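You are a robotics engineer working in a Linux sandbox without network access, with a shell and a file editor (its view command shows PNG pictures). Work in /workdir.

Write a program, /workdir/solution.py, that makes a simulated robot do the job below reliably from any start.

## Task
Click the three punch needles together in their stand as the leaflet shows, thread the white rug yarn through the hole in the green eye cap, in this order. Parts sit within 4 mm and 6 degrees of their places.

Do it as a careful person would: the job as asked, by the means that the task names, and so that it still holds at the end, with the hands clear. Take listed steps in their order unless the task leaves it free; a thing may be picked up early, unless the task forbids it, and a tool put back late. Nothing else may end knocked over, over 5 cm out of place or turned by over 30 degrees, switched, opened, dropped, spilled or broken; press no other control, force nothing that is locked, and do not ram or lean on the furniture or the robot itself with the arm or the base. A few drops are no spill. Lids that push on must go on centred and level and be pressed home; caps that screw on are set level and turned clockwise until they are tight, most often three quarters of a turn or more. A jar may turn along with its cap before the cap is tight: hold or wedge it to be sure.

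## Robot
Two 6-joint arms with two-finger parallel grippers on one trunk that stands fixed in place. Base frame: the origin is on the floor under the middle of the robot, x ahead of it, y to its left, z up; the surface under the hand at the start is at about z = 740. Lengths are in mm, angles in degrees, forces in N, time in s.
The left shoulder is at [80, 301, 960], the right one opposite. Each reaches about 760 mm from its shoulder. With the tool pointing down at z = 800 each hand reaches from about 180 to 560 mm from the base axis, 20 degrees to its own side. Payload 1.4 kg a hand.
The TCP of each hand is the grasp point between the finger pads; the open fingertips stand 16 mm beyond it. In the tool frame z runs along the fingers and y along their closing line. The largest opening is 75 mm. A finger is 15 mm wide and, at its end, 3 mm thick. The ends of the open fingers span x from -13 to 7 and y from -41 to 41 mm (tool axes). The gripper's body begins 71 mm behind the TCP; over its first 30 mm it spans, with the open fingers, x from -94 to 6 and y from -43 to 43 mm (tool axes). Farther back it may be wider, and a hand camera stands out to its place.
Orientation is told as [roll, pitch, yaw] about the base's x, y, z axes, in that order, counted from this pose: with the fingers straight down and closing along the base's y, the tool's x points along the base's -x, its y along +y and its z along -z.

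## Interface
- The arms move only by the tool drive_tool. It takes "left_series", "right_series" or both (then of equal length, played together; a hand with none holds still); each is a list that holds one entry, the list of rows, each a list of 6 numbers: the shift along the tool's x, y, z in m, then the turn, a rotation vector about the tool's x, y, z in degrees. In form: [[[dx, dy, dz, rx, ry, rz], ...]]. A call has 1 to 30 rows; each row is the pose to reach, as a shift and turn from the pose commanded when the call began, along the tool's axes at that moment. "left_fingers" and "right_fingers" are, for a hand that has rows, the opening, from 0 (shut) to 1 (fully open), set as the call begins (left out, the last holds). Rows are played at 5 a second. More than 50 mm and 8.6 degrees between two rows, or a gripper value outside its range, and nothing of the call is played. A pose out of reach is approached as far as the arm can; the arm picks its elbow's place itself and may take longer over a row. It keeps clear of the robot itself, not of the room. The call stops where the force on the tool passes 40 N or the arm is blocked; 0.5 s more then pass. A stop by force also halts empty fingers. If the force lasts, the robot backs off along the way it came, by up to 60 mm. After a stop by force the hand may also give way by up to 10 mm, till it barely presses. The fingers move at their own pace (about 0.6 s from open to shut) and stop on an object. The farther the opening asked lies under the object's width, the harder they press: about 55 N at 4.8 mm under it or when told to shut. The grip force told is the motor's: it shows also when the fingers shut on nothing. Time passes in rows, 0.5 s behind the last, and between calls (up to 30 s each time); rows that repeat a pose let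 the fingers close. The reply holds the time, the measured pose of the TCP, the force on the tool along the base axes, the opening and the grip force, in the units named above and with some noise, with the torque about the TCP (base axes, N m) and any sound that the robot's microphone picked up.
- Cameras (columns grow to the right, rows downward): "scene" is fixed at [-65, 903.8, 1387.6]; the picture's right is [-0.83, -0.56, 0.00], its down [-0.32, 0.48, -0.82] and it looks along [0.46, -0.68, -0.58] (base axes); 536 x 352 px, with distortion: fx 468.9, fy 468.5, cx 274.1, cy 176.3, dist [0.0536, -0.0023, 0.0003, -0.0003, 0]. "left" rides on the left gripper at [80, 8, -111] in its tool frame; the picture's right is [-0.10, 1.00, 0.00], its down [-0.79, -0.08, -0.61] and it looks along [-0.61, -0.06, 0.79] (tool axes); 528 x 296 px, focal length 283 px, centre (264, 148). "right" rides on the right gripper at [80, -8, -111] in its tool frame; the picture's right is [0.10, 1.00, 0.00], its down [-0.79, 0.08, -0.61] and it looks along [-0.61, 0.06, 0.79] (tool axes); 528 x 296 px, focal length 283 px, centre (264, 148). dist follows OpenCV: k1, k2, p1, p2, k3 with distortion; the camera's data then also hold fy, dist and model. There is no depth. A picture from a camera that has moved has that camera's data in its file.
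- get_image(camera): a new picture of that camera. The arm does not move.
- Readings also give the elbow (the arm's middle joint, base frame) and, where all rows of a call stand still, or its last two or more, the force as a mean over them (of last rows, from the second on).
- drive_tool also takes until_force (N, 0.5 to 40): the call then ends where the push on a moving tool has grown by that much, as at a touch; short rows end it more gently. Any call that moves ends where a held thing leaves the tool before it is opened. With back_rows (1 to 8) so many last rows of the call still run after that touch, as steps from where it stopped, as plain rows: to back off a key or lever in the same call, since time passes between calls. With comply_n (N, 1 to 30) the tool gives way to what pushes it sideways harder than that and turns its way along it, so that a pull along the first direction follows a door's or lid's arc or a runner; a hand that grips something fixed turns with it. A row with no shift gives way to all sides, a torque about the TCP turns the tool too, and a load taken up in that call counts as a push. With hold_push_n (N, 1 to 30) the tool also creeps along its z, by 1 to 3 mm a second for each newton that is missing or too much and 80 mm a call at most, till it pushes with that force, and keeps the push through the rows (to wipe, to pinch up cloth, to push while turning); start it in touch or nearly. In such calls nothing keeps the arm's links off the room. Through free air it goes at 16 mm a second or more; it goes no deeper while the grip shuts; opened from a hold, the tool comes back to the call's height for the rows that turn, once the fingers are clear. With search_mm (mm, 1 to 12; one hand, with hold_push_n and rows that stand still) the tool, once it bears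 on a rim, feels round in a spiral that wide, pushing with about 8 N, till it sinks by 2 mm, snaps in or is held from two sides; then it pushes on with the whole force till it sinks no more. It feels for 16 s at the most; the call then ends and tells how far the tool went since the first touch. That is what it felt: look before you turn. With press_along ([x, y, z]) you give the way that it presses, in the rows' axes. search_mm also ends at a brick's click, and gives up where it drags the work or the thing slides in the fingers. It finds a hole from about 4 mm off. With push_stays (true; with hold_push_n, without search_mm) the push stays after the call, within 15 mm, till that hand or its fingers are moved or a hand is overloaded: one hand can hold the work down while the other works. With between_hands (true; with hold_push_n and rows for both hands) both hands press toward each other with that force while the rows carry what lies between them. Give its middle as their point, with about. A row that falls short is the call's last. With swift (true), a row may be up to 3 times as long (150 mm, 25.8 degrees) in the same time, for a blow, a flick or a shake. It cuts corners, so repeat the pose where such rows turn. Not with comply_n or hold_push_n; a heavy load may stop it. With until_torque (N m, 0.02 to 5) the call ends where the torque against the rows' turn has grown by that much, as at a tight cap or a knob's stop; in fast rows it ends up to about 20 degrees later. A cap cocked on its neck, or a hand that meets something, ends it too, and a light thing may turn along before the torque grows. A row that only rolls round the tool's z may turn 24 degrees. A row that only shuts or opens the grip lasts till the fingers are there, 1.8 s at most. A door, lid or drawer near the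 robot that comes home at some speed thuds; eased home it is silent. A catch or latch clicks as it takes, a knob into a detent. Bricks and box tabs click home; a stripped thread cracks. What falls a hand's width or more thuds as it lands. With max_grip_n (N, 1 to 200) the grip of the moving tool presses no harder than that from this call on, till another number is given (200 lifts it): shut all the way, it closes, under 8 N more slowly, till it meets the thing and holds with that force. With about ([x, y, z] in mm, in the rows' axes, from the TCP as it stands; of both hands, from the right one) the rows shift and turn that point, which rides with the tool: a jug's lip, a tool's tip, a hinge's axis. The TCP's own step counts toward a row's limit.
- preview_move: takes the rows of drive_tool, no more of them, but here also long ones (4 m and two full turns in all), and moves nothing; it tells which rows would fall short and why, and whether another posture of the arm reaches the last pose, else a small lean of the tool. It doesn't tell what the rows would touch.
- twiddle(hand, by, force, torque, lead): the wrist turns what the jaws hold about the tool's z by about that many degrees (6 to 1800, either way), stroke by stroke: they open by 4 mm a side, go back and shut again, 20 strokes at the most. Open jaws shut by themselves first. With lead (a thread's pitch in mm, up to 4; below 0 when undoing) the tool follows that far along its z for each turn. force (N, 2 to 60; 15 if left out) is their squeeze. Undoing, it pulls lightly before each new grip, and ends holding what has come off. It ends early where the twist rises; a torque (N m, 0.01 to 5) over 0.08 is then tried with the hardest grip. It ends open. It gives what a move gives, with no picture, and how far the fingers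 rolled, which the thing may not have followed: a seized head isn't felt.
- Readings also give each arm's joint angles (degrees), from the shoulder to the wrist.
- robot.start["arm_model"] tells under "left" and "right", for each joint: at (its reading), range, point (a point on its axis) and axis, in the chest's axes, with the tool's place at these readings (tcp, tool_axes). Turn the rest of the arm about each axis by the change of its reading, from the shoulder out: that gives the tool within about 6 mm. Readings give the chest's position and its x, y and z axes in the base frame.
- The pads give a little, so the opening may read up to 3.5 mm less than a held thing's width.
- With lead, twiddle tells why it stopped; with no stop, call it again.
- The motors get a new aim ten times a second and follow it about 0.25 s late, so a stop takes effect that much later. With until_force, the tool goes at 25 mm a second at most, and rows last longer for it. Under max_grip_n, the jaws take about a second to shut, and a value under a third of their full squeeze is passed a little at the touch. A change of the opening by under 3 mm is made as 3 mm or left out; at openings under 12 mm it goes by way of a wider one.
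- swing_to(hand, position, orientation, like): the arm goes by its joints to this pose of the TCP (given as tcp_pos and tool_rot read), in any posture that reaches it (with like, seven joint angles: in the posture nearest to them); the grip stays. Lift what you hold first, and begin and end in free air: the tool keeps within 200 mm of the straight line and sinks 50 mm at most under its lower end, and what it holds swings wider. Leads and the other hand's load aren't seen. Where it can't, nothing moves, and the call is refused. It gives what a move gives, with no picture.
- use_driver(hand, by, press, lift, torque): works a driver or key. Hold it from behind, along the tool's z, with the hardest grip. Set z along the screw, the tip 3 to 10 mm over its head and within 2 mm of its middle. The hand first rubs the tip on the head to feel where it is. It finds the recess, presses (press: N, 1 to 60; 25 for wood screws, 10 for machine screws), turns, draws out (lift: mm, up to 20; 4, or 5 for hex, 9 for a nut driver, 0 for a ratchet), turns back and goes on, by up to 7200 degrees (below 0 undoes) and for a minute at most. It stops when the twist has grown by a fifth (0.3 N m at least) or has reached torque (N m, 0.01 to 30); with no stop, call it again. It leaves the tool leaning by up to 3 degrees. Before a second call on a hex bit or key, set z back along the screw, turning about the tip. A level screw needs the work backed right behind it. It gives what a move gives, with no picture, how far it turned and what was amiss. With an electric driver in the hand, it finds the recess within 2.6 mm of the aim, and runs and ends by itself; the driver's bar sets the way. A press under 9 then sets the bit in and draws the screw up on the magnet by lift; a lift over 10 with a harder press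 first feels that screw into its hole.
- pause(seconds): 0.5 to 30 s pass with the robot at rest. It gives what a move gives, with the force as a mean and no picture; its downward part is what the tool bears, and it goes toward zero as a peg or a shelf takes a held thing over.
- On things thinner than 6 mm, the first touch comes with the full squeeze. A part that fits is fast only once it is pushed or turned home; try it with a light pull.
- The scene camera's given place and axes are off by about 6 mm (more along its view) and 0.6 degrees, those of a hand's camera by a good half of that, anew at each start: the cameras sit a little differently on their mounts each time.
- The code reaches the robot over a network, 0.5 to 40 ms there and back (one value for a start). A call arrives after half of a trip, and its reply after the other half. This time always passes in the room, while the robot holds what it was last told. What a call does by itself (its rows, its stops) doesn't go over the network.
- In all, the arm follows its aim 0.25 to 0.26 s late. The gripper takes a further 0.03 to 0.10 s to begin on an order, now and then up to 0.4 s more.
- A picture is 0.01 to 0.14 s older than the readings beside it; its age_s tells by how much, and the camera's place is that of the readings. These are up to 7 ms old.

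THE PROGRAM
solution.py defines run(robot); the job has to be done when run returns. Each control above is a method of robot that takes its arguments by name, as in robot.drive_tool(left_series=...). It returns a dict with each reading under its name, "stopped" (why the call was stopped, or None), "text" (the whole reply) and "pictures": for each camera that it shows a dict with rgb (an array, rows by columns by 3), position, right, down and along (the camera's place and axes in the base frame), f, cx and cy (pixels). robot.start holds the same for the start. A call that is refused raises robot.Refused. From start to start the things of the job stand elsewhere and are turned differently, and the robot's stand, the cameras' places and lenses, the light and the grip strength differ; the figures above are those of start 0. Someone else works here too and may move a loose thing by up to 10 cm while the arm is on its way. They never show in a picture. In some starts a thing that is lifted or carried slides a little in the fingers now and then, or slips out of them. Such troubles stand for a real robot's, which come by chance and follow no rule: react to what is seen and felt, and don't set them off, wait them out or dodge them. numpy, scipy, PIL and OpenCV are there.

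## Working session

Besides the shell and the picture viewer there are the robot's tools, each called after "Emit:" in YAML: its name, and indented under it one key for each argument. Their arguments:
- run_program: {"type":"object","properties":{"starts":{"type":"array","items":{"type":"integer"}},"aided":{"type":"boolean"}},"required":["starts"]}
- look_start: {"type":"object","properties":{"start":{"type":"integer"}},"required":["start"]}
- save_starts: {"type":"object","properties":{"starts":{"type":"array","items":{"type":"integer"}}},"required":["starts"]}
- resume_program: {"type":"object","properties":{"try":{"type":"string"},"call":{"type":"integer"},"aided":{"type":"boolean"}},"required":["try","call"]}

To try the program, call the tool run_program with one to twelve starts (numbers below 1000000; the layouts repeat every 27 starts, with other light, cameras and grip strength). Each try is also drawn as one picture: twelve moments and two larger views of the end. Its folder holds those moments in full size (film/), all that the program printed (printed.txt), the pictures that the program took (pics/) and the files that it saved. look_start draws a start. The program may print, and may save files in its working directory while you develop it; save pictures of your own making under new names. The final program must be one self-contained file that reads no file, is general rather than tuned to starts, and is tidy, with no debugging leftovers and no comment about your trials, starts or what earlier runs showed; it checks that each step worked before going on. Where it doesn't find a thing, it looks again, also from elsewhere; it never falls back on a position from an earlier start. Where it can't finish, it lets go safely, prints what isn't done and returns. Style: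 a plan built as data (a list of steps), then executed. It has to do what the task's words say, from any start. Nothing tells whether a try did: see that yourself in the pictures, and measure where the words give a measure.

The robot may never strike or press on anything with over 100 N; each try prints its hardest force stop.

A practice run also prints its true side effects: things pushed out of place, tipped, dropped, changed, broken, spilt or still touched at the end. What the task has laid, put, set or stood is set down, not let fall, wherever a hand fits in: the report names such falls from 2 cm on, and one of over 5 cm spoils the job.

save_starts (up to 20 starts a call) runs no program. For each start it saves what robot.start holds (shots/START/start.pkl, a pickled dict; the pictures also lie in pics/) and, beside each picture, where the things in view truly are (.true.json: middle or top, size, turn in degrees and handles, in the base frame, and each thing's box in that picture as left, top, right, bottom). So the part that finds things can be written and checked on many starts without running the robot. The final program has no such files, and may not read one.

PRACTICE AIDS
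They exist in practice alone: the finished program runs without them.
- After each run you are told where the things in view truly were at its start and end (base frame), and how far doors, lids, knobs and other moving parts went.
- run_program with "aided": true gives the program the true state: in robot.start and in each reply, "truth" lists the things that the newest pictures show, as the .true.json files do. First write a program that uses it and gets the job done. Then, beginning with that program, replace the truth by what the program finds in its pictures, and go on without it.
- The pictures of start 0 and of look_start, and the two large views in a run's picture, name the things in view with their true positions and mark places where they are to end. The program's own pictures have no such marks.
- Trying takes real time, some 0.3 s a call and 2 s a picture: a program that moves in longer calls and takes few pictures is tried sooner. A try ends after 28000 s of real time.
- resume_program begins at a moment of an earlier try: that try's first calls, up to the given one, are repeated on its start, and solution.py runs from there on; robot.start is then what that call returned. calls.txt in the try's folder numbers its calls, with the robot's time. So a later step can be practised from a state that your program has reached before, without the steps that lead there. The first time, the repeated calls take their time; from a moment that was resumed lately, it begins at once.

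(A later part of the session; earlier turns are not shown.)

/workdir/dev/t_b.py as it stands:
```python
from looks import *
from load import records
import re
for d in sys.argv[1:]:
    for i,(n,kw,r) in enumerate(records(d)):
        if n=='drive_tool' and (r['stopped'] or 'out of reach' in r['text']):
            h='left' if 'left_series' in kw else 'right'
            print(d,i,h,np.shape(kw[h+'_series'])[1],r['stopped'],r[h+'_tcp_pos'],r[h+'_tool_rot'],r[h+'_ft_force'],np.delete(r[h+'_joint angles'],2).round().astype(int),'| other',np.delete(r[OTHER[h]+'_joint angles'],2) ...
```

```bash
cd /workdir; grep -n -B2 -A24 ">click green cap" runs/044_start176/log.txt | head -64 | cut -c1-170; echo; grep -n -B22 -A20 ">click green cap" runs/044_start183/log.txt | head -70 | cut -c1-170
```

```text
407-    look 153 l found 2 missed [] green cap: 36/40 moved 0.8 err [-0.6 -1.  -0.3] tilt 1/0 yaw 1 z 897
408-checkpoint 0579 call 579
409:>click green cap [call 579]
410-  >plan_press green cap [call 579]
411-   -> left p40 r350 s0.10
412-  >close_on green cap left p40 r350 s0.10 w24 o44 d20 k0.0 [call 579]
413-    fingers l 44 -> 43.9 f [ 0.   0.1 -0.9]
414-    look 154 l found 1 missed [] green cap: 38/40 moved 0.1 err [-0.5 -0.9 -0.2] tilt 1/0 yaw 1 z 897
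415-    look 155 l found 2 missed [] green cap: 37/40 moved 0.5 err [-0.2 -1.3 -0.4] tilt 1/0 yaw 1 z 897
416-    fingers l 0 -> 23.2 f [-3.1  0.8 -0.5]
417-  lean 5 f [-2.1  0.7  3.8] is [-1.4  0.  -0.4  0.1  0.7 -0.1] lead [-0.1  1.8  1.7  3.2 -0.7  0.3] snaps 3
418-  lean 9 f [ 3.  -1.2 10.4] is [-1.9  0.  -2.1  0.1  0.7 -0.1] lead [-0.1  3.3  2.9  5.9 -0.8  0.3] snaps 3
419-  lean 12 f [ 0.6 -0.2  9.9] is [ 0.4 -1.  -2.2 -0.2 -0.  -0.2] lead [-0.1  3.6  2.7  5.1 -0.9  0.4] snaps 3
420-  lean 15 f [ 0.9 -0.5 13. ] is [ 1.5 -1.4 -3.1 -0.4 -0.4 -0.1] lead [-0.1  5.   3.1  7.1 -1.1  0.4] snaps 3
421-  lean 17 f [-3.5  1.2 14.4] is [ 2.4 -1.8 -3.  -0.4 -0.5 -0.1] lead [-0.   5.9  3.8  8.1 -1.4  0.5] snaps 3
422-  lean 19 f [-1.6  0.8 19.2] is [ 5.5 -1.7 -0.8 -0.4 -1.3  0.1] lead [0. 0. 0. 0. 0. 0.] snaps 4
423-  TROUBLE the left arm stopped short
424-PRINT Could not click the green cap home: the left arm stopped short
425->recover [call 596]
426-  fingers l 39.2 -> 39.1 f [ 2.5 -1.   0.6]
427-checkpoint 0599 call 599
428:>click green cap [call 599]
429-  >plan_press green cap [call 599]
430-   -> left p40 r320 s0.08
431-  >close_on green cap left p40 r320 s0.08 w24 o44 d20 k0.0 [call 599]
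432-    fingers l 44 -> 44.2 f [1.3 0.8 0.5]
433-    look 156 l found 1 missed [] green cap: 38/40 moved 0.1 err [-0.1 -1.3  0.5] tilt 1/0 yaw 2 z 896
434-    look 157 l found 2 missed [] green cap: 39/40 moved 0.4 err [-0.4 -1.3  0.4] tilt 1/0 yaw 2 z 896
435-    fingers l 0 -> 23.2 f [ 2.1 -0.6  0. ]
436-  lean 5 f [ 1.7 -0.7  2.4] is [-0.1  0.1 -0.6 -0.  -0.1 -0. ] lead [-0.3  0.9 -0.2  0.3  0.7 -0.5] snaps 4
437-  lean 9 f [-2.2  0.7  4.5] is [-0.   0.  -0.6 -0.  -0.2 -0. ] lead [-0.2  2.3  0.4  0.8  1.  -0.6] snaps 4
438-  lean 12 f [-1.4  0.7  8.6] is [-0.5  0.6 -1.6  0.1 -0.   0.1] lead [-0.3  3.9  1.3  3.7  1.2 -0.5] snaps 4
439-  lean 15 f [-2.1  0.3 12.3] is [-0.6  0.6 -1.7  0.2  0.1  0. ] lead [-0.3  5.3  2.6  5.7  1.6 -0.3] snaps 4
440-  lean 17 f [-1.2  0.5 17. ] is [-1.1  0.7 -3.   0.3  0.5  0. ] lead [-0.3  6.4  4.2  7.7  1.8 -0.2] snaps 4
441-  lean 19 f [-0.1  0.4 18.6] is [-1.4  0.3 -4.6  0.1  0.4 -0.1] lead [-0.3  7.1  4.5  9.3  2.1 -0.1] snaps 4
442-  lean 21 f [-2.2  0.4 19.8] is [ 4.2 -3.3  0.4 -0.9 -1.  -0.3] lead [0. 0. 0. 0. 0. 0.] snaps 4
443-  TROUBLE the left arm stopped short
444-PRINT Could not click the green cap home: the left arm stopped short
445->recover [call 614]
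446-  fingers l 39.2 -> 39.3 f [ 2.4 -0.9  0.5]
447-checkpoint 0617 call 617
448->set_in_place blue cap [call 617]
449-  >get_at blue cap [call 617]
450-    >locate blue cap [call 617]
451-      >confirm_part blue cap [call 617]
452-        fingers l 75.0 -> 75.0 f [-3.8 -0.2  1. ]
--
592-   eye error -1.0
593-checkpoint 0783 call 783
594:>click green cap [call 783]
595-  >plan_press green cap [call 783]
596-   -> left p50 r20 s0.05
597-  >close_on green cap left p50 r20 s0.05 w24 o44 d20 k0.0 [call 783]
598-    fingers l 44 -> 43.9 f [ 1.4 -0.5 -0. ]
599-    look 203 l found 1 missed [] green cap: 22/28 moved 0.0 err [ 0.1 -1.4 -0.3] tilt 1/0 yaw 1 z 896
600-    look 204 l found 3 missed [] green cap: 27/40 moved 0.0 err [ 0.1 -1.4 -0.3] tilt 1/0 yaw 1 z 896
601-    fingers l 0 -> 23.2 f [-2.2  1.6  0.2]
602-  lean 5 f [ 0.3 -0.4  4.5] is [-0.4  0.5 -0.8  0.2  0.1 -0.1] lead [ 0.   2.5  0.5  3.2 -0.3 -0.2] snaps 6
603-  lean 9 f [-0.6  0.2  7.7] is [-0.4  0.6 -0.9  0.2  0.1 -0.1] lead [-0.   3.8  1.4  4.1 -1.7  0. ] snaps 6
604-  lean 12 f [ 0.1 -0.7 11.5] is [-1.   0.6 -2.2  0.3  0.3 -0.2] lead [-0.   5.1  2.   5.8 -2.5  0.3] snaps 6
605-  lean 15 f [-3.6  2.  13.2] is [-1.2 -0.3 -2.4  0.3  0.3 -0.3] lead [-0.   6.   2.7  6.5 -3.9  0.5] snaps 6
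606-  lean 17 f [-0.3 -0.  17.3] is [-2.1  0.6 -4.   0.6  0.6 -0.2] lead [-0.1  7.   4.2  9.1 -4.3  0.4] snaps 6
607-  lean 19 f [-2.5  1.4 17.7] is [ 3.   2.5  0.7  1.1 -1.1  0.6] lead [0. 0. 0. 0. 0. 0.] snaps 6
608-  TROUBLE the left arm stopped short

466-   direct left 40 220.0 0.88
467-  >pick green cap left p40 r220 s0.88 w24 o44 d20 k0.0 [call 665]
468-    >close_on green cap left p40 r220 s0.88 w24 o44 d20 k0.0 [call 665]
469-      fingers l 44 -> 43.5 f [-0.2  1.4  1.7]
470-      look 177 l found 4 missed [] green cap: 28/31 moved 0.5 err [-0.9  1.2 -0.2] tilt 0/0 yaw 129 z 753
471-      look 178 l found 3 missed ['stand'] green cap: 37/40 moved 0.0 err [-0.9  1.2 -0.2] tilt 0/0 yaw 129 z 753
472-      fingers l 0 -> 23.4 f [ 0.2 -0.1  1.4]
473-    look 179 l found 4 missed [] green cap: 19/29 moved 0.8 err [-2.   0.7 -0.4] tilt 4/1 yaw 129 z 802
474-  >seat green cap left p40 r220 s0.88 w24 o44 d20 k0.0 [call 676]
475-    look 180 l found 1 missed [] green cap: 27/28 moved 0.5 err [-2.   0.8 -0.7] tilt 0/3 yaw 94 z 927
476-    fingers r 75.0 -> 75.0 f [-4.7 -1.1 -1.2]
477-    look 181 r found 6 missed [] green cap: 16/18 moved 0.8 err [-0.8  0.1 -0.2] tilt 1/4 yaw 94 z 915
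478-    look 182 l found 1 missed [] green cap: 21/28 moved 0.6 err [-1.3  0.5 -0.3] tilt 0/4 yaw 94 z 915
479-    look 183 r found 6 missed [] green cap: 17/18 moved 0.2 err [-0.3  0.4 -1.1] tilt 1/4 yaw 94 z 908
480-    look 184 l found 3 missed [] green cap: 20/28 moved 0.3 err [-0.5  0.5 -0.9] tilt 1/4 yaw 94 z 908
481-    look 185 r found 6 missed [] green cap: 17/18 moved 0.2 err [-0.4  0.4 -0.9] tilt 1/4 yaw 94 z 908
482-    look 186 l found 3 missed [] green cap: 20/27 moved 0.1 err [-0.3  0.4 -1. ] tilt 1/4 yaw 94 z 908
483-    fingers l 44 -> 44.3 f [-0.2  0.2  1.3]
484-  >check_place green cap [call 698]
485-    fingers l 75.0 -> 75.0 f [-0.5  0.1 -0.2]
486-    look 187 l found 3 missed [] green cap: 37/40 moved 0.4 err [-0.1  0.2 -0.6] tilt 0/0 yaw 94 z 897
487-checkpoint 0701 call 701
488:>click green cap [call 701]
489-  >plan_press green cap [call 701]
490-   -> right p40 r110 s0.10
491-  >close_on green cap right p40 r110 s0.10 w24 o44 d20 k0.0 [call 701]
492-    fingers r 44 -> 44.0 f [ 2.  -2.1  1.5]
493-    look 188 r found 4 missed [] green cap: 36/40 moved 0.2 err [-0.1  0.3 -0.5] tilt 0/0 yaw 94 z 897
494-    look 189 r found 6 missed [] green cap: 31/40 moved 0.1 err [-0.   0.3 -0.5] tilt 1/0 yaw 94 z 897
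495-    fingers r 0 -> 23.4 f [-1.  -1.1  1.4]
496-  lean 5 f [-0.2  0.1  3.9] is [ 1.4 -0.  -0.2  0.1 -0.3 -0.3] lead [ 0.2  1.8  0.6  1.5  0.2 -0. ] snaps 0
497-  lean 9 f [-2.3 -1.6  6.7] is [ 1.1 -0.3 -0.9 -0.1 -0.2 -0.3] lead [ 0.2  3.2  1.4  3.1 -0.2 -0.1] snaps 0
498-  lean 12 f [-1.7 -1.4 11.4] is [ 0.6 -0.8 -2.2 -0.3 -0.1 -0.3] lead [ 0.1  4.7  2.7  6.4 -0.3 -0.1] snaps 0
499-  lean 15 f [-2.7 -1.5 13.9] is [ 0.  -1.3 -4.  -0.6  0.2 -0.1] lead [ 0.1  5.5  3.9  8.5 -0.4 -0.1] snaps 0
500-  lean 17 f [ 0.4  0.7 18.3] is [ 3.1  0.9 -1.   0.2 -0.8 -0.2] lead [0. 0. 0. 0. 0. 0.] snaps 1
501-  TROUBLE the right arm stopped short
502-PRINT Could not click the green cap home: the right arm stopped short
503->recover [call 715]
504-  fingers r 39.4 -> 39.4 f [ 0.  -0.1 -0.1]
505-checkpoint 0718 call 718
506:>click green cap [call 718]
507-  >plan_press green cap [call 718]
508-   -> left p40 r70 s0.10
509-  >close_on green cap left p40 r70 s0.10 w24 o44 d20 k0.0 [call 718]
510-    fingers l 44 -> 44.0 f [-0.3 -0.2 -0.1]
511-    look 190 l found 1 missed [] green cap: 36/40 moved 0.1 err [-0.9  0.3  0.5] tilt 1/0 yaw 94 z 896
512-    look 191 l found 3 missed [] green cap: 39/40 moved 0.2 err [-1.   0.2  0.2] tilt 1/0 yaw 94 z 896
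513-    fingers l 0 -> 23.5 f [-0.9  0.7 -0.3]
514-  lean 5 f [ 2.4 -1.9  2.4] is [-0.6  0.6 -0.4  0.2  0.2  0. ] lead [0.3 0.2 0.5 2.  0.4 0. ] snaps 4
515-  lean 9 f [-1.8  1.5  4.5] is [-0.6  0.7 -0.9  0.2  0.1 -0. ] lead [ 0.4  1.4  1.   1.6 -0.1  0.3] snaps 4
516-  lean 12 f [-0.6  0.7  8.4] is [-0.7  0.9 -2.4  0.4  0.3 -0.1] lead [ 0.3  2.7  2.5  4.2 -0.2  0.3] snaps 4
517-  lean 15 f [ 0.   0.1 13.7] is [-1.4  1.5 -4.4  0.4  0.2 -0.1] lead [ 0.3  4.3  3.1  6.6 -0.4  0.3] snaps 4
518-  lean 17 f [ 0.2 -0.4 15.8] is [-1.1  1.3 -4.9  0.3  0.1 -0.1] lead [ 0.3  5.2  3.7  7.6 -0.7  0.4] snaps 4
519-  lean 19 f [-2.2  1.5 16.7] is [-1.   1.3 -5.1  0.3  0.1 -0.1] lead [ 0.3  6.   4.2  8.2 -1.1  0.6] snaps 4
520-  lean 21 f [-2.2  1.8 19.5] is [ 3.8 -0.9 -1.3 -0.3 -1.2  0.1] lead [0. 0. 0. 0. 0. 0.] snaps 4
521-  TROUBLE the left arm stopped short
522-PRINT Could not click the green cap home: the left arm stopped short
523->recover [call 737]
524-  fingers l 39.5 -> 39.5 f [-0.1  0.2 -0.1]
525-checkpoint 0740 call 740
526->set_in_place red cap [call 740]
--
567-    fingers l 0 -> 23.5 f [ 2.6 -1.2 -0.4]
568-  lean 5 f [ 1.9 -0.6  0.7] is [ 4.4 -1.4  0.3 -0.4 -1.1  0. ] lead [-0.3 -0.1  0.1 -0.2  0.3  0.2] snaps 4
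569-  lean 9 f [-1.6  0.5  2.1] is [ 6.  -2.   0.6 -0.5 -1.5  0. ] lead [-0.3  1.3 -0.   0.2  0.3  0.1] snaps 4
570-  lean 12 f [-2.2  0.3  6.6] is [ 0.7 -0.2 -1.1 -0.  -0.1  0. ] lead [-0.2  2.8  0.4  1.5  0.3  0.2] snaps 4
571-  lean 15 f [-0.2  0.1  9.9] is [-0.9  0.4 -1.5  0.1  0.4  0.1] lead [-0.3  3.9  1.7  2.9 -0.   0.2] snaps 4
572-  lean 17 f [ 1.3 -0.4 14.6] is [-1.   0.4 -2.3  0.2  0.4  0.1] lead [-0.2  5.   2.6  3.3  0.2  0.1] snaps 4
573-  lean 19 f [-3.1  0.8 16.4] is [-1.3  0.5 -3.6  0.2  0.5  0.1] lead [-0.2  5.8  3.2  2.6  0.2  0.1] snaps 5
574-  fingers l 44 -> 44.5 f [-1.6  0.5 -0.5]
```

```bash
cd /workdir/dev; timeout 100 python3 t_b.py 044_start176 044_start183 2>&1 | cut -c1-400 | head -20; cat ../src/pd*
```

```text
044_start176 596 left 6 stopped in row 6 (left hand): the arm was blocked; the commanded pose is now the measured one [596.3, 136.4, 891.0] [4.8, -37.7, -12.2] [1.1, 0.3, 2.1] [19 44 70 30 99  6] | other [-55 -10 111  70  90   0] []
044_start176 614 left 6 stopped in row 6 (left hand): the arm was blocked; the commanded pose is now the measured one [595.6, 136.0, 891.2] [1.8, -36.3, -41.0] [2.3, 0.2, 1.4] [ 15  46  65  35  76 -22] | other [-55 -10 111  70  90   0] []
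044_start176 800 left 6 stopped in row 6 (left hand): the arm was blocked; the commanded pose is now the measured one [591.3, 135.3, 894.8] [11.1, -50.0, 12.4] [0.8, -0.9, -1.0] [ 26  44  72  27 128  31] | other [-56 -10 110  70  90   0] []
044_start176 823 left 6 stopped in row 6 (left hand): the arm was blocked; the commanded pose is now the measured one [595.3, 137.0, 890.2] [-4.5, -47.2, -67.1] [4.7, -1.0, 2.0] [  8  54  52  49  48 -51] | other [-56 -10 110  70  90   0] []
044_start183 715 right 6 stopped in row 6 (right hand): the arm was blocked; the commanded pose is now the measured one [519.2, -6.6, 895.4] [3.9, -37.2, 20.1] [-0.8, -0.5, -0.7] [33 39 76 27 94 10] | other [-56 -10 110  70  90   0] []
044_start183 737 left 6 stopped in row 6 (left hand): the arm was blocked; the commanded pose is now the measured one [517.3, 4.2, 896.9] [-0.3, -38.6, -16.9] [1.2, -0.6, 0.6] [ 35  39  77  27 101  14] | other [-56 -10 109  70  90   0] []
044_start183 832 right 6 stopped in row 6 (right hand): the arm was blocked; the commanded pose is now the measured one [520.5, -4.0, 893.4] [6.9, -40.6, 49.2] [0.9, 0.9, 0.6] [ 28  41  75  28  70 -17] | other [-55 -10 110  70  90   0] []
044_start183 853 left 6 stopped in row 6 (left hand): the arm was blocked; the commanded pose is now the measured one [517.1, 6.2, 896.6] [-1.9, -39.4, -45.5] [1.4, -1.1, 0.8] [ 30  38  78  26  79 -12] | other [-55 -11 110  70  90   0] []
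# ---------------------------------------------------------------- the plan


@dataclass
class Step:
    words: str
    action: callable
    subject: str = None  # when this is undone, so is the step
    arguments: tuple = ()
    stage: str = ""  # within a stage, the steps on one subject need not wait for those on another
    vital: bool = True  # the later steps cannot do without it
    tries: int = 6
    failures: int = 0
    done: bool = False


def finish(cell):
    for hand in HANDS:
        cell.park(hand)


def make_plan(cell):
    """The leaflet's steps, each for the three needles, the hardest to get at first; then the yarn."""
    def remoteness(colour):
        return carry(cell.place("stand"), [*HOLES[colour], 0])[0] + 40 * (colour == "blue")

    def squaring(name, subject, stage=""):
        return Step(f"turn the eye of the {name} across the stand", square_eye, subject, (name,), stage, vital=False, tries=2)

    plan, colours = [Step("find the stand", find_stand, "stand")], sorted(COLOURS, key=remoteness, reverse=True)
    for kind in KINDS:
        if kind == "handle":
            loose = [(f"{colours[k]} handle", colours[:k]) for k in (1, 2)] + [(f"{colour} cap", colours) for colour in colours]
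            plan += [Step(f"lay the {name} handy", make_handy, None, (name, before), vital=False, tries=2) for name, before in loose]
        for name in (f"{colour} {kind}" for colour in colours):
            plan.append(Step(f"put the {name} in its place", set_in_place, name, (name,), kind))
            if kind != "point":
                plan.append(Step(f"click the {name} home", click, name, (name,), kind, vital=False, tries=4))
            if kind == "cap":
                plan.append(squaring(name, name, kind))
    return plan + [squaring(EYED, "yarn"),
                   Step("take the end of the yarn", take_yarn, "yarn"),
                   Step("push the yarn into the green eye", feed_yarn, "yarn"),
                   Step("draw the yarn through the green eye", draw_yarn, "yarn"),
                   *(squaring(f"{colour} cap", "yarn") for colour in COLOURS),
                   Step("see that the yarn stays in the green eye", check_yarn, "yarn"),
                   Step("take the hands away", finish)]


def put_aside(cell, name):
    """Lay a held part down wherever it can be taken again, as flat and as low as its hold allows."""
    hand = cell.parent(name)
    check_hold(cell, name)
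    flat, scores = relay_places(cell, name, seat_table(cell, name))
    for tilt, height in ((0, 0), (0, 5), (0, 12), (35, 0), (45, 0), (60, 0)):
        places = flat @ nudge([0, 0, 0, -tilt, 0, 0])
        places = shifted(places, np.maximum(TABLE - PARTS[name].lowest(places), height)[:, None] * UP)
        score, place = plan_laying(cell, hand, name, cell.belief.relative(name), 0, places, scores)
        if score > 0:
            return lay_down(cell, name, place)
    raise Trouble(f"there is no place to lay the {name}")


def back_off(cell, hand):
    """Lift a hand out from among the things; an empty one close to the other arm goes the way that parts them most."""
    arm, other = cell.arms[hand], cell.arm_shapes(OTHER[hand])
    ways = np.array([HOVER * UP, HOVER / 3 * UP])
    if cell.is_empty(hand) and clearance(*cell.arm_balls(hand, arm.q, cell.hand_balls(hand)), other).min() < 40:
        ways = unit(cell.rng.normal(size=(150, 3)) + 0.5 * UP) * HOVER
        q = arm.joints_for(shifted(arm.tool, np.array([0.15, 0.5, 1])[:, None, None] * ways))
        ways = ways[np.argsort(-np.nan_to_num(cell.room(hand, q, cell.obstacles(hand), reach=60).sum(0), nan=-999))]
    elif pos(arm.tool)[2] > STAND_TOP + 150:
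        return
    for way in ways[joint_room(arm.joints_for(shifted(arm.tool, ways))) > 0][:1]:
        arm.slide(shifted(arm.tool, way), pace=8)


def clear_hand(cell, hand):
    """Leave a hand empty and out of the way, with what it held laid down."""
    arm = cell.arms[hand]
    if cell.is_empty(hand):
        if np.abs(arm.q - PARK).max() < 3:
            return
        if arm.opening == 0 and arm.gap > 2:
            arm.set_fingers(arm.gap + 16)
    elif cell.yarn_hand == hand:
        if cell.threaded is not None:
            return leave_yarn(cell, hand)
        if norm(carry(arm.tool, cell.held) - pos(eye_of(cell))).min() < 10:
            arm.slide(arm.tool @ at(*(cell.held[0] - cell.held[-1])), pace=5)
    back_off(cell, hand)
    for name in cell.held_by(hand):
        put_aside(cell, name)
    if cell.yarn_hand == hand:
        lay_yarn(cell)
    cell.park(hand)


def setbacks(cell):
    """What can end a step early; the last two arise where too little has been seen to reckon with."""
    return Trouble, cell.robot.Refused, ValueError, IndexError


def recover(cell):
    """Clear both hands, trying again where that goes wrong itself."""
    for hand in sorted(HANDS, key=cell.is_empty, reverse=True) * 3:
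        try:
            clear_hand(cell, hand)
        except setbacks(cell) as trouble:
            print(f"While clearing the {hand} hand: {trouble}")


def next_step(plan):
    """The first step that is not done; one that has failed twice lets the others of its stage go first."""
    waiting = [step for step in plan if not step.done and (step.vital or step.failures < step.tries)]
    ready = [step for k, step in enumerate(waiting) if k == 0 or step.stage and step.stage == waiting[0].stage
             and all(earlier.subject != step.subject for earlier in waiting[:k])]
    return min(ready, key=lambda step: step.failures // 2, default=None)


def execute(cell, plan):
    """Do the steps, until none is left or a vital one keeps failing; tells whether none is left."""
    while step := next_step(plan):
        if step.failures >= step.tries:
            return False
        try:
            if step.failures and step.action is set_in_place:
                check_support(cell, step.subject)
            step.action(cell, *step.arguments)
            step.done = True
        except setbacks(cell) as trouble:
            print(f"Could not {step.words}: {trouble}")
            step.failures += 1
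            recover(cell)
            undone = ["yarn", *(name for name in PARTS if not cell.is_seated(name))] + ["stand"] * (cell.stand_misses > 0)
            for other in plan:
                other.done &= other.subject not in undone
    return True


def run(robot):
    cell = Cell(robot)
    plan = [Step("look the table over", survey)]
    if execute(cell, plan):
        plan += make_plan(cell)
        execute(cell, plan)
    for step in plan:
        if not step.done:
            print(f"Not done: {step.words}")
```

```bash
cd /workdir; cat src/pc*
```

```text
# ---------------------------------------------------------------- taking the yarn off the table

YARN_OUT, YARN_OPENING = 38.0, 14.0  # how much of its end stands out before the fingers, and their opening round it
SQUARE, ASKEW = np.array([22, 12, 5]), np.array([42, 34, 10])  # limits to the angles of a pinch: for threading, for moving the yarn


def frame_toward(way):
    """The attitude of a tool that points down with its x along a direction."""
    return frame_along(way)[..., [2, 0, 1]] * [1, -1, -1]


def offering(attitudes, point, spot):
    """Tool poses that bring a point of the tool to a spot."""
    return pose(attitudes, spot - spin(attitudes, point))


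def pinching(spots, ways, angles=np.zeros(3)):
    """Tool poses with the fingertips on the table at spots and with x along directions, but for some angles."""
    attitudes = frame_toward(ways) @ about(2, angles[..., 0]) @ about(1, angles[..., 1]) @ about(0, angles[..., 2])
    rise, bank = attitudes[..., 2, :1], attitudes[..., 2, 1:2]
    toward_low_corner = np.clip(20 * rise, -5, 5)
    lift = 0.5 + 7 * np.abs(rise) - toward_low_corner * rise + (YARN_OPENING / 2 + 3) * np.abs(bank)
    return offering(attitudes, FINGER_TIP.mean(0) - toward_low_corner * [1, 0, 0], spots * [1, 1, 0] + (TABLE + lift) * UP)


def yarn_root(pitch):
    """In the tool frame, where pinched yarn leaves the fingers, with x along it and z up from the table."""
    return inverse(pinching(np.zeros(3), heading(0), np.array([0, pitch, 0]))) @ at(8, 0, YARN_LEVEL)


STRAIGHT_END = carry(yarn_root(0), np.arange(0, YARN_OUT, YARN_STEP)[:, None] * [1, 0, 0])


@dataclass
class Pinch:
    """A way to pinch the yarn off the table."""
    hand: str
    out: float  # how far from its end
    side: int  # the end then stands out on this side of the tool's x
    angles: np.ndarray  # the tool's turn from the yarn's direction, its pitch and its roll
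    score: float
    leash: float = 0.0  # so far from the skein it may be carried
    tail: float = 0.0  # about so much yarn then hangs from the fingers


def pinch_at(line, out, side, angles):
    front, back = point_along(line, [out, out + 14])
    return pinching((front + back) / 2, side * (front - back), angles)


def pinch_ease(cell, hand, tools):
    return np.minimum(ease(cell, hand, from_above(shifted(tools, 3.5 * UP)), YARN_OPENING, cell.shapes()) / 0.6, 1)


def plan_pinch(cell, hand, out, side, limits):
    """The best way for a hand to pinch the yarn at a place, as squarely as its reach allows."""
    angles = cell.rng.uniform(-1, 1, (300, 3)) * limits * np.minimum(np.linspace(0, 2, 300), 1)[:, None]
    scores = pinch_ease(cell, hand, pinch_at(cell.yarn, out, side, angles)) / (1 + norm(angles / [40, 22, 6]) ** 2)
    own, spots = point_along(cell.yarn, out + np.arange(-9.0, 24, 2)), cell.yarn_map.spots(0.5)
    strays = np.sum((norm(spots - own[8]) < 10) & (norm(spots[:, None] - own).min(-1) > 4.5))
    return Pinch(hand, out, side, angles[scores.argmax()], scores.max() / (1 + (strays / 2) ** 2))


def level_end(cell, picture):
    """The yarn from the fingers to its tip, in the tool frame, as if it stood out level."""
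    root = yarn_root(cell.pinch.angles[1])
    place, directions = cell.arms[cell.yarn_hand].tool @ root, np.arange(-80.0, 81, 5)
    shown = plain_evidence(picture, pos(place))

    def value(points):
        return shown(carry(place, points))

    direction = directions[value(heading(directions)[:, None] * np.arange(2.0, 11)[:, None]).mean(-1).argmax()]
    return carry(root, follow_strand(value, np.zeros(3), direction, YARN_STEP, LONGEST_RUN))


def held_end(cell, pictures, expected, longest):
    """The yarn from the fingers to its tip, in the tool frame, from several pictures."""
    tool = cell.arms[cell.yarn_hand].tool
    root = tool @ yarn_root(cell.pinch.angles[1])
    value = agreement(cell, pictures, carry(root, [15, 0, 0]))
    starts, off = patch(pos(root), rot(root)[:, 0], 3)
    return carry(inverse(tool), trace_yarn(value, starts, 0.15 * off**2, rot(root)[:, 0], 60, expected, longest))


def feel_table(arm, target, heights, free):
    """Lower the fingertips through some heights until they bear on the table; gives the last of them."""
    for height in heights:
        arm.creep(target(height), FINGER_TIP.mean(0), rows=3)
        arm.hold_still(3)
        if height < 0 and arm.force[2] > max(4.5, free + 2):
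            break
    return height


def pinch_yarn(cell, pinch):
    """Pinch the yarn off the table; tells whether it has come along.

    Jaws that lean rise off the table as they shut, so they are set down once more on the way.
    """
    hand, arm = pinch.hand, cell.arms[pinch.hand]

    def target(height):
        return shifted(pinch_at(cell.yarn, pinch.out, pinch.side, pinch.angles), height * UP)

    cell.park(OTHER[hand])
    arm.set_fingers(YARN_OPENING)
    cell.go(hand, arm.joints_for(target(35)))
    cell.yarn = realign(cell.look(hand), cell.yarn, pinch.out)
    arm.slide(target(7))
    arm.settle(target(6), FINGER_TIP.mean(0), 1.2)
    arm.hold_still(3)
    free = arm.force[2]
    height = feel_table(arm, target, (3, 1, -0.5, -2, -3.5, -5, -6.5, -8, -10), free)
    if abs(pinch.angles[2]) > 3:
        arm.set_fingers(6)
        feel_table(arm, target, height - np.array([1.5, 2.5, 3.5]), free + 1)
    arm.set_fingers(0)
    arm.hold_still(2)
    cell.yarn_hand, cell.pinch, cell.held = hand, pinch, STRAIGHT_END
    arm.slide(target(HOVER))
    first = level_end(cell, cell.look(hand))
    arm.slide(max((arm.tool @ at(0, side, -10) for side in (-15, 15)),
                  key=lambda tool: np.nan_to_num(cell.room(hand, arm.joints_for(tool), cell.obstacles(hand)), nan=-99)))
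    cell.held, longer = sorted((first, level_end(cell, cell.look(hand))), key=len)  # what lies behind it moves between the two
    if len(cell.held) < 5 or norm(cell.held[4] - longer[4]) > 5:
        arm.slide(target(8))
        arm.bumps.append(arm.tool)
        cell.yarn_hand = None
        let_go(cell, hand, YARN_OPENING)
    elif pinch.angles[1] < -8:  # the end then tips up and looks longer than it is
        cell.held = cell.held[:1 + int(pinch.tail / YARN_STEP)]
    elif pinch.tail < 60:
        pinch.tail = length_of(cell.held)
    return cell.yarn_hand is not None


def plan_lay(cell, room, spread):
    """The score, the spot, the direction and the tool's way for laying the held yarn where its end can be taken for the eye.

    A short end is drawn forward to straighten what follows it; a long one is let down tip first.
    """
    hand, skein, pinch = cell.yarn_hand, pos(cell.furniture["skein"][0].place), cell.pinch
    spots, extra = free_spots(cell, 4000, room), pinch.tail - YARN_OUT
    ways = heading(bearing(spots - skein) + cell.rng.uniform(-spread, spread, len(spots)))
    places = pinching(spots - max(extra, 0) * ways, pinch.side * ways, pinch.angles * [0, 1, 0])
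    starts = shifted(places, 8 * UP + (extra * (ways + UP) if extra > 29 else -50 * ways))
    feeds = {other: plan_feed(cell, other, STRAIGHT_END)[0] for other in HANDS}
    scores = np.max([both(pinch_ease(cell, other, pinching(spots, ways)), feeds[other]) for other in HANDS], 0) + 0.02
    scores = np.minimum(scores, np.minimum(pinch_ease(cell, hand, places), pinch_ease(cell, hand, starts)))
    reach, travel = norm(pos(starts) - skein), (pos(starts) - pos(cell.arms[hand].tool)) * [1, 1, 0]
    scores *= (2 + np.sum(unit(travel) * ways, -1)) / (1 + (reach / pinch.leash) ** 10 + (150 / reach) ** 3 + norm(travel) / 1000)
    return max(zip(scores, spots, ways, starts, places), key=lambda offer: offer[0], default=[0] * 5)


def lay_yarn(cell):
    """Lay the held yarn down, with its end pointing away from the skein and with room round it if that can be."""
    hand, arm = cell.yarn_hand, cell.arms[cell.yarn_hand]
    for room, spread in ((55, 65), (36, 110), (20, 180)):
        score, spot, way, start, place = plan_lay(cell, room, spread)
        if score > 0:
            break
    else:
        raise Trouble("there is no place to lay the yarn")
    cell.go(hand, arm.joints_for(shifted(start, HOVER * UP)), 20.0)
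    arm.slide(start, shifted(place, 4 * UP))
    cell.yarn = spot * [1, 1, 0] + YARN_LEVEL * UP + np.arange(YARN_OUT, -40, -4)[:, None] * way
    cell.yarn_hand, cell.yarn_fold = None, carry(place, FINGER_TIP.mean(0))
    let_go(cell, hand, YARN_OPENING)
    back_off(cell, hand)


def fit_to_feed(held):
    return 0.6 * YARN_OUT < length_of(held) < 1.23 * YARN_OUT and norm(held[-1] - held[0]) > 0.75 * length_of(held)


def pinch_to_feed(cell, feeds, wanted):
    """The best pinch of a straight end for a hand that can go on to the eye with it, if that is as easy as wanted."""
    def worth(way):
        tip, near, front, back = point_along(cell.yarn, [0, 8, way.out, way.out + 6])
        crooked = norm(angle_between(front - back, np.array([tip - near, tip - front])))
        return both(way.score, feeds[way.hand]) / (1 + ((way.out - YARN_OUT) / 10) ** 2 + (crooked / 45) ** 2)

    outs = np.unique(np.minimum(YARN_OUT + np.arange(-10, 5, 3.5), length_of(cell.yarn) - 10))
    pinch = max((plan_pinch(cell, hand, out, 1, SQUARE) for hand in HANDS for out in outs), key=worth)
    return pinch if pinch.out > 0.7 * YARN_OUT and both(pinch.score, feeds[pinch.hand]) > wanted else None


def pinch_to_move(cell):
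    """The best pinch for moving the yarn to a better place, if there is any; it spares the end itself if it can."""
    outs = np.unique(np.minimum([30, YARN_OUT, 52, 75, 110, 160, 220], length_of(cell.yarn) - 10))
    pinch = max((plan_pinch(cell, *way, ASKEW) for way in itertools.product(HANDS, outs, (1, -1))),
                key=lambda way: min(way.score, 0.6) / (abs(way.out - 52) + 25 + 25 * (way.out > 60)))
    return pinch if pinch.score > 0 else None


def take_yarn(cell):
    """Take the yarn near its end with a hand that can bring it to the eye, if need be by way of a better place.

    Where its end cannot be found or reached, its outermost part is moved.
    """
    if cell.yarn_hand or cell.threaded is not None:
        return
    feeds = {hand: plan_feed(cell, hand, STRAIGHT_END)[0] for hand in HANDS}
    for relays_left in (3, 2, 1, 0):
        with cell.supposing([LOOSE_YARN]):
            free = find_yarn(cell)
        direct = free and pinch_to_feed(cell, feeds, min(EASY_ENOUGH, 0.4 * max(feeds.values())) if relays_left else 0)
        pinch = direct or free and pinch_to_move(cell)
        if not pinch:
            cell.yarn, free = cell.yarn_map.outermost(cell), False
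            if not (pinch := pinch_to_move(cell)):
                break
        lies = norm(point_along(cell.yarn, pinch.out) - pos(cell.furniture["skein"][0].place))
        pinch.leash, pinch.tail = max(lies + 30, 0.7 * free * (YARN_LENGTH - pinch.out)), pinch.out if free else 140
        if pinch_yarn(cell, pinch):
            cell.yarn, cell.yarn_map = None, YarnMap(cell)
            if direct and fit_to_feed(cell.held):
                return
            lay_yarn(cell)
    raise Trouble("the end of the yarn cannot be taken")


# ---------------------------------------------------------------- threading the eye

YARN_PAD = np.array([-2.0, 0, 10])  # where the fingers take an end that stands free
STAND_OFF = 20.0  # the held end is looked at so far before the eye
FEEDS = 8  # tries at the eye with one hold
RETREAT = at(-3, 0, -27)  # the way in which opened fingers leave the yarn
ENOUGH_THROUGH, WANTED_THROUGH = 54.0, 115.0  # a shorter end may be pulled back by the weight of the rest


def eye_of(cell):
    """The middle of the eye, with x along its hole."""
    return cell.place(EYED) @ at(z=EYE_CENTRE)


def eye_shapes(cell, thickness=2.0):
    return [cell.shape(EYED), Box(eye_of(cell), np.array([thickness, 2 * EYE_RADIUS + 2, 2 * EYE_RADIUS + 2]))]


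def scatter_about(rng, frames, limits, count):
    """Random attitudes, turned from frames about their z, y and x in turn by at most the limits."""
    z, y, x = (rng.uniform(-1, 1, (count, 3)) * limits).T
    return frames @ about(2, z) @ about(1, y) @ about(0, x)


def slant_of(attitudes, held, way):
    """How far the tip of a held end and the whole of it point off a direction."""
    tip, whole = (angle_between(spin(attitudes, held[-1] - held[k]), way) for k in (-5, 0))
    return np.hypot(0.8 * tip, 0.6 * whole)


def beyond_eye(cell, tool, held):
    """The part of a held end that has passed the eye."""
    line = carry(tool, held)
    return line[norm(line - pos(eye_of(cell))).argmin():]


def plan_take(cell, hand, far, count=4000):
    """The score and the tool pose of the best way to pinch an end that has come through the eye."""
    spots, rng = cell.rng.integers(3, min(len(far) - 1, 18), count), cell.rng
    along = unit(far[spots + 1] - far[spots - 2])
    attitudes = scatter_about(rng, scatter_about(rng, frame_toward(along), (0, 0, 100), count), (30, 65, 0), count)
    tools = offering(attitudes @ about(2, rng.choice([0, 180], count)), YARN_PAD, far[spots])
    stations = np.array([tools @ at(z=-30), tools, shifted(tools, 15 * unit(far[4] - far[0]))])
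    scores = ease(cell, hand, stations, YARN_OPENING, cell.shapes([EYED, "yarn end"]), eye_shapes(cell, 6.0))
    live = np.flatnonzero(scores)
    scores[live] = np.minimum(scores[live], ease(cell, hand, tools[None, live], 2.0, [], eye_shapes(cell, 4.0)))
    scores *= np.minimum(1, (len(far) - 1 - spots) * YARN_STEP / 9) * (1 - np.abs(np.sum(attitudes[..., 1] * along, -1)))
    return scores.max(), tools[scores.argmax()]


def plan_hand_over(cell, feeder, tool, held, count=4000):
    """The same while the feeding hand still holds the yarn."""
    places = (tool, tool @ RETREAT)
    with cell.supposing([shape for T in places for shape in arm_shapes(feeder, cell.arms[feeder].joints_for(T), T, 8)]):
        return plan_take(cell, OTHER[feeder], beyond_eye(cell, tool, held), count)


def plan_feed(cell, hand, held, seen_at=None):
    """The score, direction and attitude of the best way to push an end, held as given, into the eye.

    Yarn that comes from the side of its skein turns the needle least, and the other hand should have room to take it.
    An end that was seen in some attitude of the tool keeps its shape best where it droops the same way.
    """
    eye, offers = eye_of(cell), [(0, None, None)]
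    from_skein = unit((pos(eye) - pos(cell.furniture["skein"][0].place)) * [1, 1, 0])
    straighten = turn_onto(unit(held[-1] - held[0]) + unit(held[-1] - held[-5]), heading(0))
    for way in (rot(eye)[:, 0], -rot(eye)[:, 0]):
        attitudes = scatter_about(cell.rng, frame_toward(way), (38, 38, 125), 6000) @ straighten
        attitudes = attitudes[slant_of(attitudes, held, way) < 35]
        inside = offering(attitudes, held[2], pos(eye))
        stations = np.array([offering(attitudes, held[-1], pos(eye) - STAND_OFF * way), inside, inside @ RETREAT])
        scores = ease(cell, hand, stations, 3.0, cell.shapes([EYED]), eye_shapes(cell)) * (0.65 + 0.35 * way @ from_skein)
        scores *= np.minimum(1 - attitudes[:, 2, 2] / 1.3, 1) / (1 + (slant_of(attitudes, held, way) / 20) ** 2)
        if seen_at is not None:
            scores /= 1 + (angle_between(attitudes[:, 2], seen_at[2]) / 35) ** 2
        for side in (-1, 1):
            for k in np.argsort(-scores * (side * attitudes[..., 2] @ np.cross(UP, way) > 0))[:1]:
                if 0.5 * max(offer[0] for offer in offers) < scores[k]:
                    taking = plan_hand_over(cell, hand, inside[k], held, 1500)[0]
                    offers.append((scores[k] * min(0.3 + 3 * taking, 1), way, attitudes[k]))
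    return max(offers, key=lambda offer: offer[0])


def watch_end(cell, way, spare=0.5):
    """The held end as it stands before or in the eye, and whether the eye is where it is believed to be.

    The shiny ring looks like more yarn, so the end is taken to be longer than known by no more than spare.
    """
    hand, length, eye = cell.yarn_hand, cell.pinch.tail, pos(eye_of(cell))
    arm, spots = cell.arms[hand], cell.held[[3, len(cell.held) // 2, -1]]
    places = offering(rot(arm.tool), cell.held[2], eye), offering(rot(arm.tool), cell.held[-1], eye - 5 * way)
    keep_off, pictures = [shape for T in places for shape in arm_shapes(hand, arm.joints_for(T), T, 0)], [cell.look(hand)]
    for count in (2, 1, 1):
        pictures = watch(cell, carry(arm.tool, spots), way, (OTHER[hand],), pictures, count, keep_off)
        if abs(length_of(line := held_end(cell, pictures, length, length + spare)) - length) < 7:
            break
    found, missed = tally(pictures, EYED)
    if found <= 2 * missed:
        cell.belief.loosen(EYED, (3, 3, 0, 2, 2, 0))
    return line, found > 2 * missed


def renew_end(cell, way, spare=0.5):
    """Learn the shape of the held end before the eye anew; tells whether it can be pushed in."""
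    seen, _ = watch_end(cell, way, spare)
    if fit_to_feed(seen):
        cell.held = seen
    return fit_to_feed(seen)


def passes_eye(cell, line, way, depth):
    """Whether a line in the frame of the feeding tool passes through the hole by a depth."""
    ahead = carry(cell.arms[cell.yarn_hand].tool, line) - pos(eye_of(cell))
    return ahead[-1] @ way > depth and norm(ahead - 0.2 * depth * way).min() < 5


def enter_eye(cell, attitude, way):
    """Bring the tip close before the ring and, once it is seen to be well aimed, just through; tells whether it is.

    So short a push hardly bends an end that misses.
    """
    arm = cell.arms[cell.yarn_hand]
    for within in (2, 2.5, 3, 4):
        along = unit(way + unit(spin(attitude, cell.held[-1] - cell.held[-5])))
        arm.run_up(offering(attitude, cell.held[-1], pos(eye_of(cell)) + UP - 6 * along), cell.held[-1], 10 * along)
        if not renew_end(cell, way):
            break
        missing = pos(eye_of(cell)) + UP - carry(arm.tool, cell.held[-1])
        if norm(np.cross(missing, along)) < within:
            arm.run_on(missing + 6.5 * along)
            return passes_eye(cell, watch_end(cell, way)[0], way, 2.5)
    return False


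def push_in(cell, attitude, way):
    """Push an end that has entered the eye on as far as the fingers can go; tells whether it is seen to be through."""
    arm, eye = cell.arms[cell.yarn_hand], pos(eye_of(cell)) + UP
    first, *points = point_along(cell.held[::-1], np.linspace(14, length_of(cell.held[3:]), 3))
    arm.run_on(eye - carry(arm.tool, first))
    for point in points:
        arm.settle(offering(attitude, point, eye), point, 2.2, (STRICT + LAX) / 2)
    seen, steady = watch_end(cell, way)
    if steady and passes_eye(cell, seen, way, 0.4 * length_of(cell.held)):
        cell.threaded, cell.held = way, seen
    return cell.threaded is not None


def feed_yarn(cell):
    """Push the held end through the eye."""
    if cell.threaded is not None:
        return
    hand = cell.yarn_hand
    arm, watcher, way, attitude = cell.arms[hand], OTHER[hand], None, None

    def waiting():
        return offering(attitude, cell.held[-1], pos(eye_of(cell)) - STAND_OFF * way)

    for attempt in range(FEEDS):
        if way is None or slant_of(attitude, cell.held, way) > 35:
            _, way, attitude = plan_feed(cell, hand, cell.held, None if way is None else attitude)
            if way is None:
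                break
            cell.park(watcher)
            cell.go(hand, arm.joints_for(shifted(waiting(), 15 * UP)), 20.0)
        cell.look(hand)
        arm.slide(waiting())
        if not renew_end(cell, way, cell.pinch.tail / 4):
            if attempt >= 2:
                break
            way = None
        elif slant_of(attitude, cell.held, way) <= 35:
            cell.pinch.tail = length_of(cell.held)
            if enter_eye(cell, attitude, way) and push_in(cell, attitude, way):
                return
            arm.slide(waiting(), pace=5)
            way = None if attempt % 2 and read_eye(cell, EYED, (watcher,)) else way
    cell.park(watcher)
    lay_yarn(cell)
    raise Trouble("the yarn does not go into the eye")


def leave_yarn(cell, hand):
    """Let go of the yarn near the eye and back away from it."""
    arm = cell.arms[hand]
    arm.set_fingers(8)
    if cell.yarn_hand == hand:
        cell.yarn_hand = None
    arm.slide(arm.tool @ RETREAT, pace=5)
    back_off(cell, hand)
    cell.park(hand)


def through_eye(cell, pictures):
    """The runs of yarn from the eye to its tip and toward its skein; None unless it passes through the hole."""
    eye = pos(eye_of(cell)) - 1.5 * UP
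    value = agreement(cell, pictures, eye)
    starts = 1.5 * np.array([node for node in itertools.product(range(-2, 3), repeat=3) if np.dot(node, node) < 6])
    first = trace_yarn(value, eye + starts, 0.03 * norm(starts) ** 2, cell.threaded, 90)
    if len(first) < 6:
        return None
    runs = [first, trace_yarn(value, first[:1], np.zeros(1), first[0] - first[3], 30)]
    if len(runs[1]) < 6 or norm(runs[0][4] - runs[1][4]) < 13 or norm((runs[0][4] + runs[1][4]) / 2 - eye) > 5:
        return None
    runs.sort(key=lambda run: -unit(run[4] - run[0]) @ cell.threaded - 0.8 * (length_of(run) < 50))
    return runs if length_of(runs[1]) > 44 else None


def hanging_end(cell):
    """The end of the yarn behind the eye, once no hand holds it; the arms keep off both runs from then on."""
    way, pictures = cell.threaded, []
    for across in (way, np.cross(UP, way), way):
        pictures += watch(cell, pos(eye_of(cell)) + np.array([[-10], [10], [25]]) * way, across, HANDS, [], 3)
        if runs := through_eye(cell, pictures[-3:]) or len(pictures) > 3 and through_eye(cell, pictures):
            for name, run in zip(("yarn end", "yarn"), runs):
                cell.furniture[name] = [Rod(start, end, 2) for start, end in zip(run[3::4], [*run[7::4], run[-1]])]
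            return runs[0]
    if not any(EYED in picture.found for picture in pictures):
        check_place(cell, EYED)
    cell.threaded = None
    cell.furniture.update({"yarn end": [], "yarn": []})
    raise Trouble("the yarn is not in the eye")


def plan_pull(cell, hand, wanted):
    """The tool poses of the best way for a pinching hand to draw the yarn on by a length, along the hole if it can.

    The way then bends down, so that the end already hangs when it is let go.
    """
    count, rng, tool, eye = 3000, cell.rng, cell.arms[hand].tool, pos(eye_of(cell))
    aside, dip, share = rng.uniform(-70, 70, count), rng.uniform(-10, 75, count), rng.uniform(0.2, 1, count)
    pad, bend = carry(tool, YARN_PAD), rng.normal(size=(count, 3)) * 20
    out, *down = (eye + (norm(pad - eye) + share * wanted)[:, None] * rot(about(2, bearing(cell.threaded) + aside) @ about(1, angle))[..., 0]
                  for angle in np.linspace(np.minimum(dip, 20), dip, 3))
    spots = [pad + f * (out - pad) for f in (0.25, 0.5, 0.75, 1)] + down
    stations = np.array([offering(turn(f * bend) @ rot(tool), YARN_PAD, spot) for f, spot in zip(np.arange(1, 7) / 6, spots)])
    scores = ease(cell, hand, np.array([*stations, stations[-1] @ RETREAT]), 6.0,
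                  cell.shapes([EYED, "yarn", "yarn end"]), eye_shapes(cell))
    scores *= share**2 / (1 + (aside / 45) ** 2 + ((dip - 65) / 50) ** 2 + (norm(bend) / 100) ** 2)
    if not scores.any():
        raise Trouble("there is no room to draw the yarn on")
    return stations[3:, scores.argmax()]


def take_end(cell, hand, tool):
    """Pinch the end behind the eye with a hand at a pose."""
    arm, grasp = cell.arms[hand], inverse(eye_of(cell)) @ tool
    arm.set_fingers(YARN_OPENING)
    cell.go(hand, arm.joints_for(tool @ at(z=-30)))
    for short in (10, 0):
        cell.look(hand)
        arm.slide(eye_of(cell) @ grasp @ at(z=-short), pace=5)
    for farther in (0, 3.5):
        arm.settle(shifted(eye_of(cell) @ grasp, farther * cell.threaded), YARN_PAD, 1.2, LAX)
        arm.set_fingers(0)
        if arm.gap < 0.7:
            cell.yarn_hand = hand
            return
        arm.set_fingers(YARN_OPENING)
    raise Trouble("the fingers catch the eye along with the yarn")


def pull_end(cell, hand, length):
    cell.arms[hand].slide(*plan_pull(cell, hand, length), pace=5)
    leave_yarn(cell, hand)


def hand_over(cell):
    """Have the other hand take the end and draw it on before the feeding hand lets go, if there is room for both."""
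    feeder = cell.yarn_hand
    tool = cell.arms[feeder].tool
    far = beyond_eye(cell, tool, cell.held)
    score, taking = plan_hand_over(cell, feeder, tool, cell.held)
    if score > 0.03:
        take_end(cell, OTHER[feeder], taking)
    leave_yarn(cell, feeder)
    if cell.yarn_hand:
        pull_end(cell, cell.yarn_hand, WANTED_THROUGH - length_of(far))


def draw_yarn(cell):
    """Take the end behind the eye and draw it on, each time farther, until it hangs there by itself."""
    if cell.yarn_hand:
        hand_over(cell)
    for wanted in WANTED_THROUGH + np.array([15, 45, 80, 115]):
        far = hanging_end(cell)
        if length_of(far) > ENOUGH_THROUGH:
            return
        (score, tool), hand = max(((plan_take(cell, hand, far), hand) for hand in HANDS), key=lambda offer: offer[0][0])
        if score <= 0:
            square_eye(cell, EYED)
            continue
        cell.park(OTHER[hand])
        take_end(cell, hand, tool)
        pull_end(cell, hand, wanted - length_of(far))
    raise Trouble("the yarn cannot be drawn far enough through the eye")


def check_yarn(cell):
    """See that the yarn still hangs in the eye."""
    if length_of(hanging_end(cell)) < 0.75 * ENOUGH_THROUGH:
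        raise Trouble("the yarn has slid back")
```

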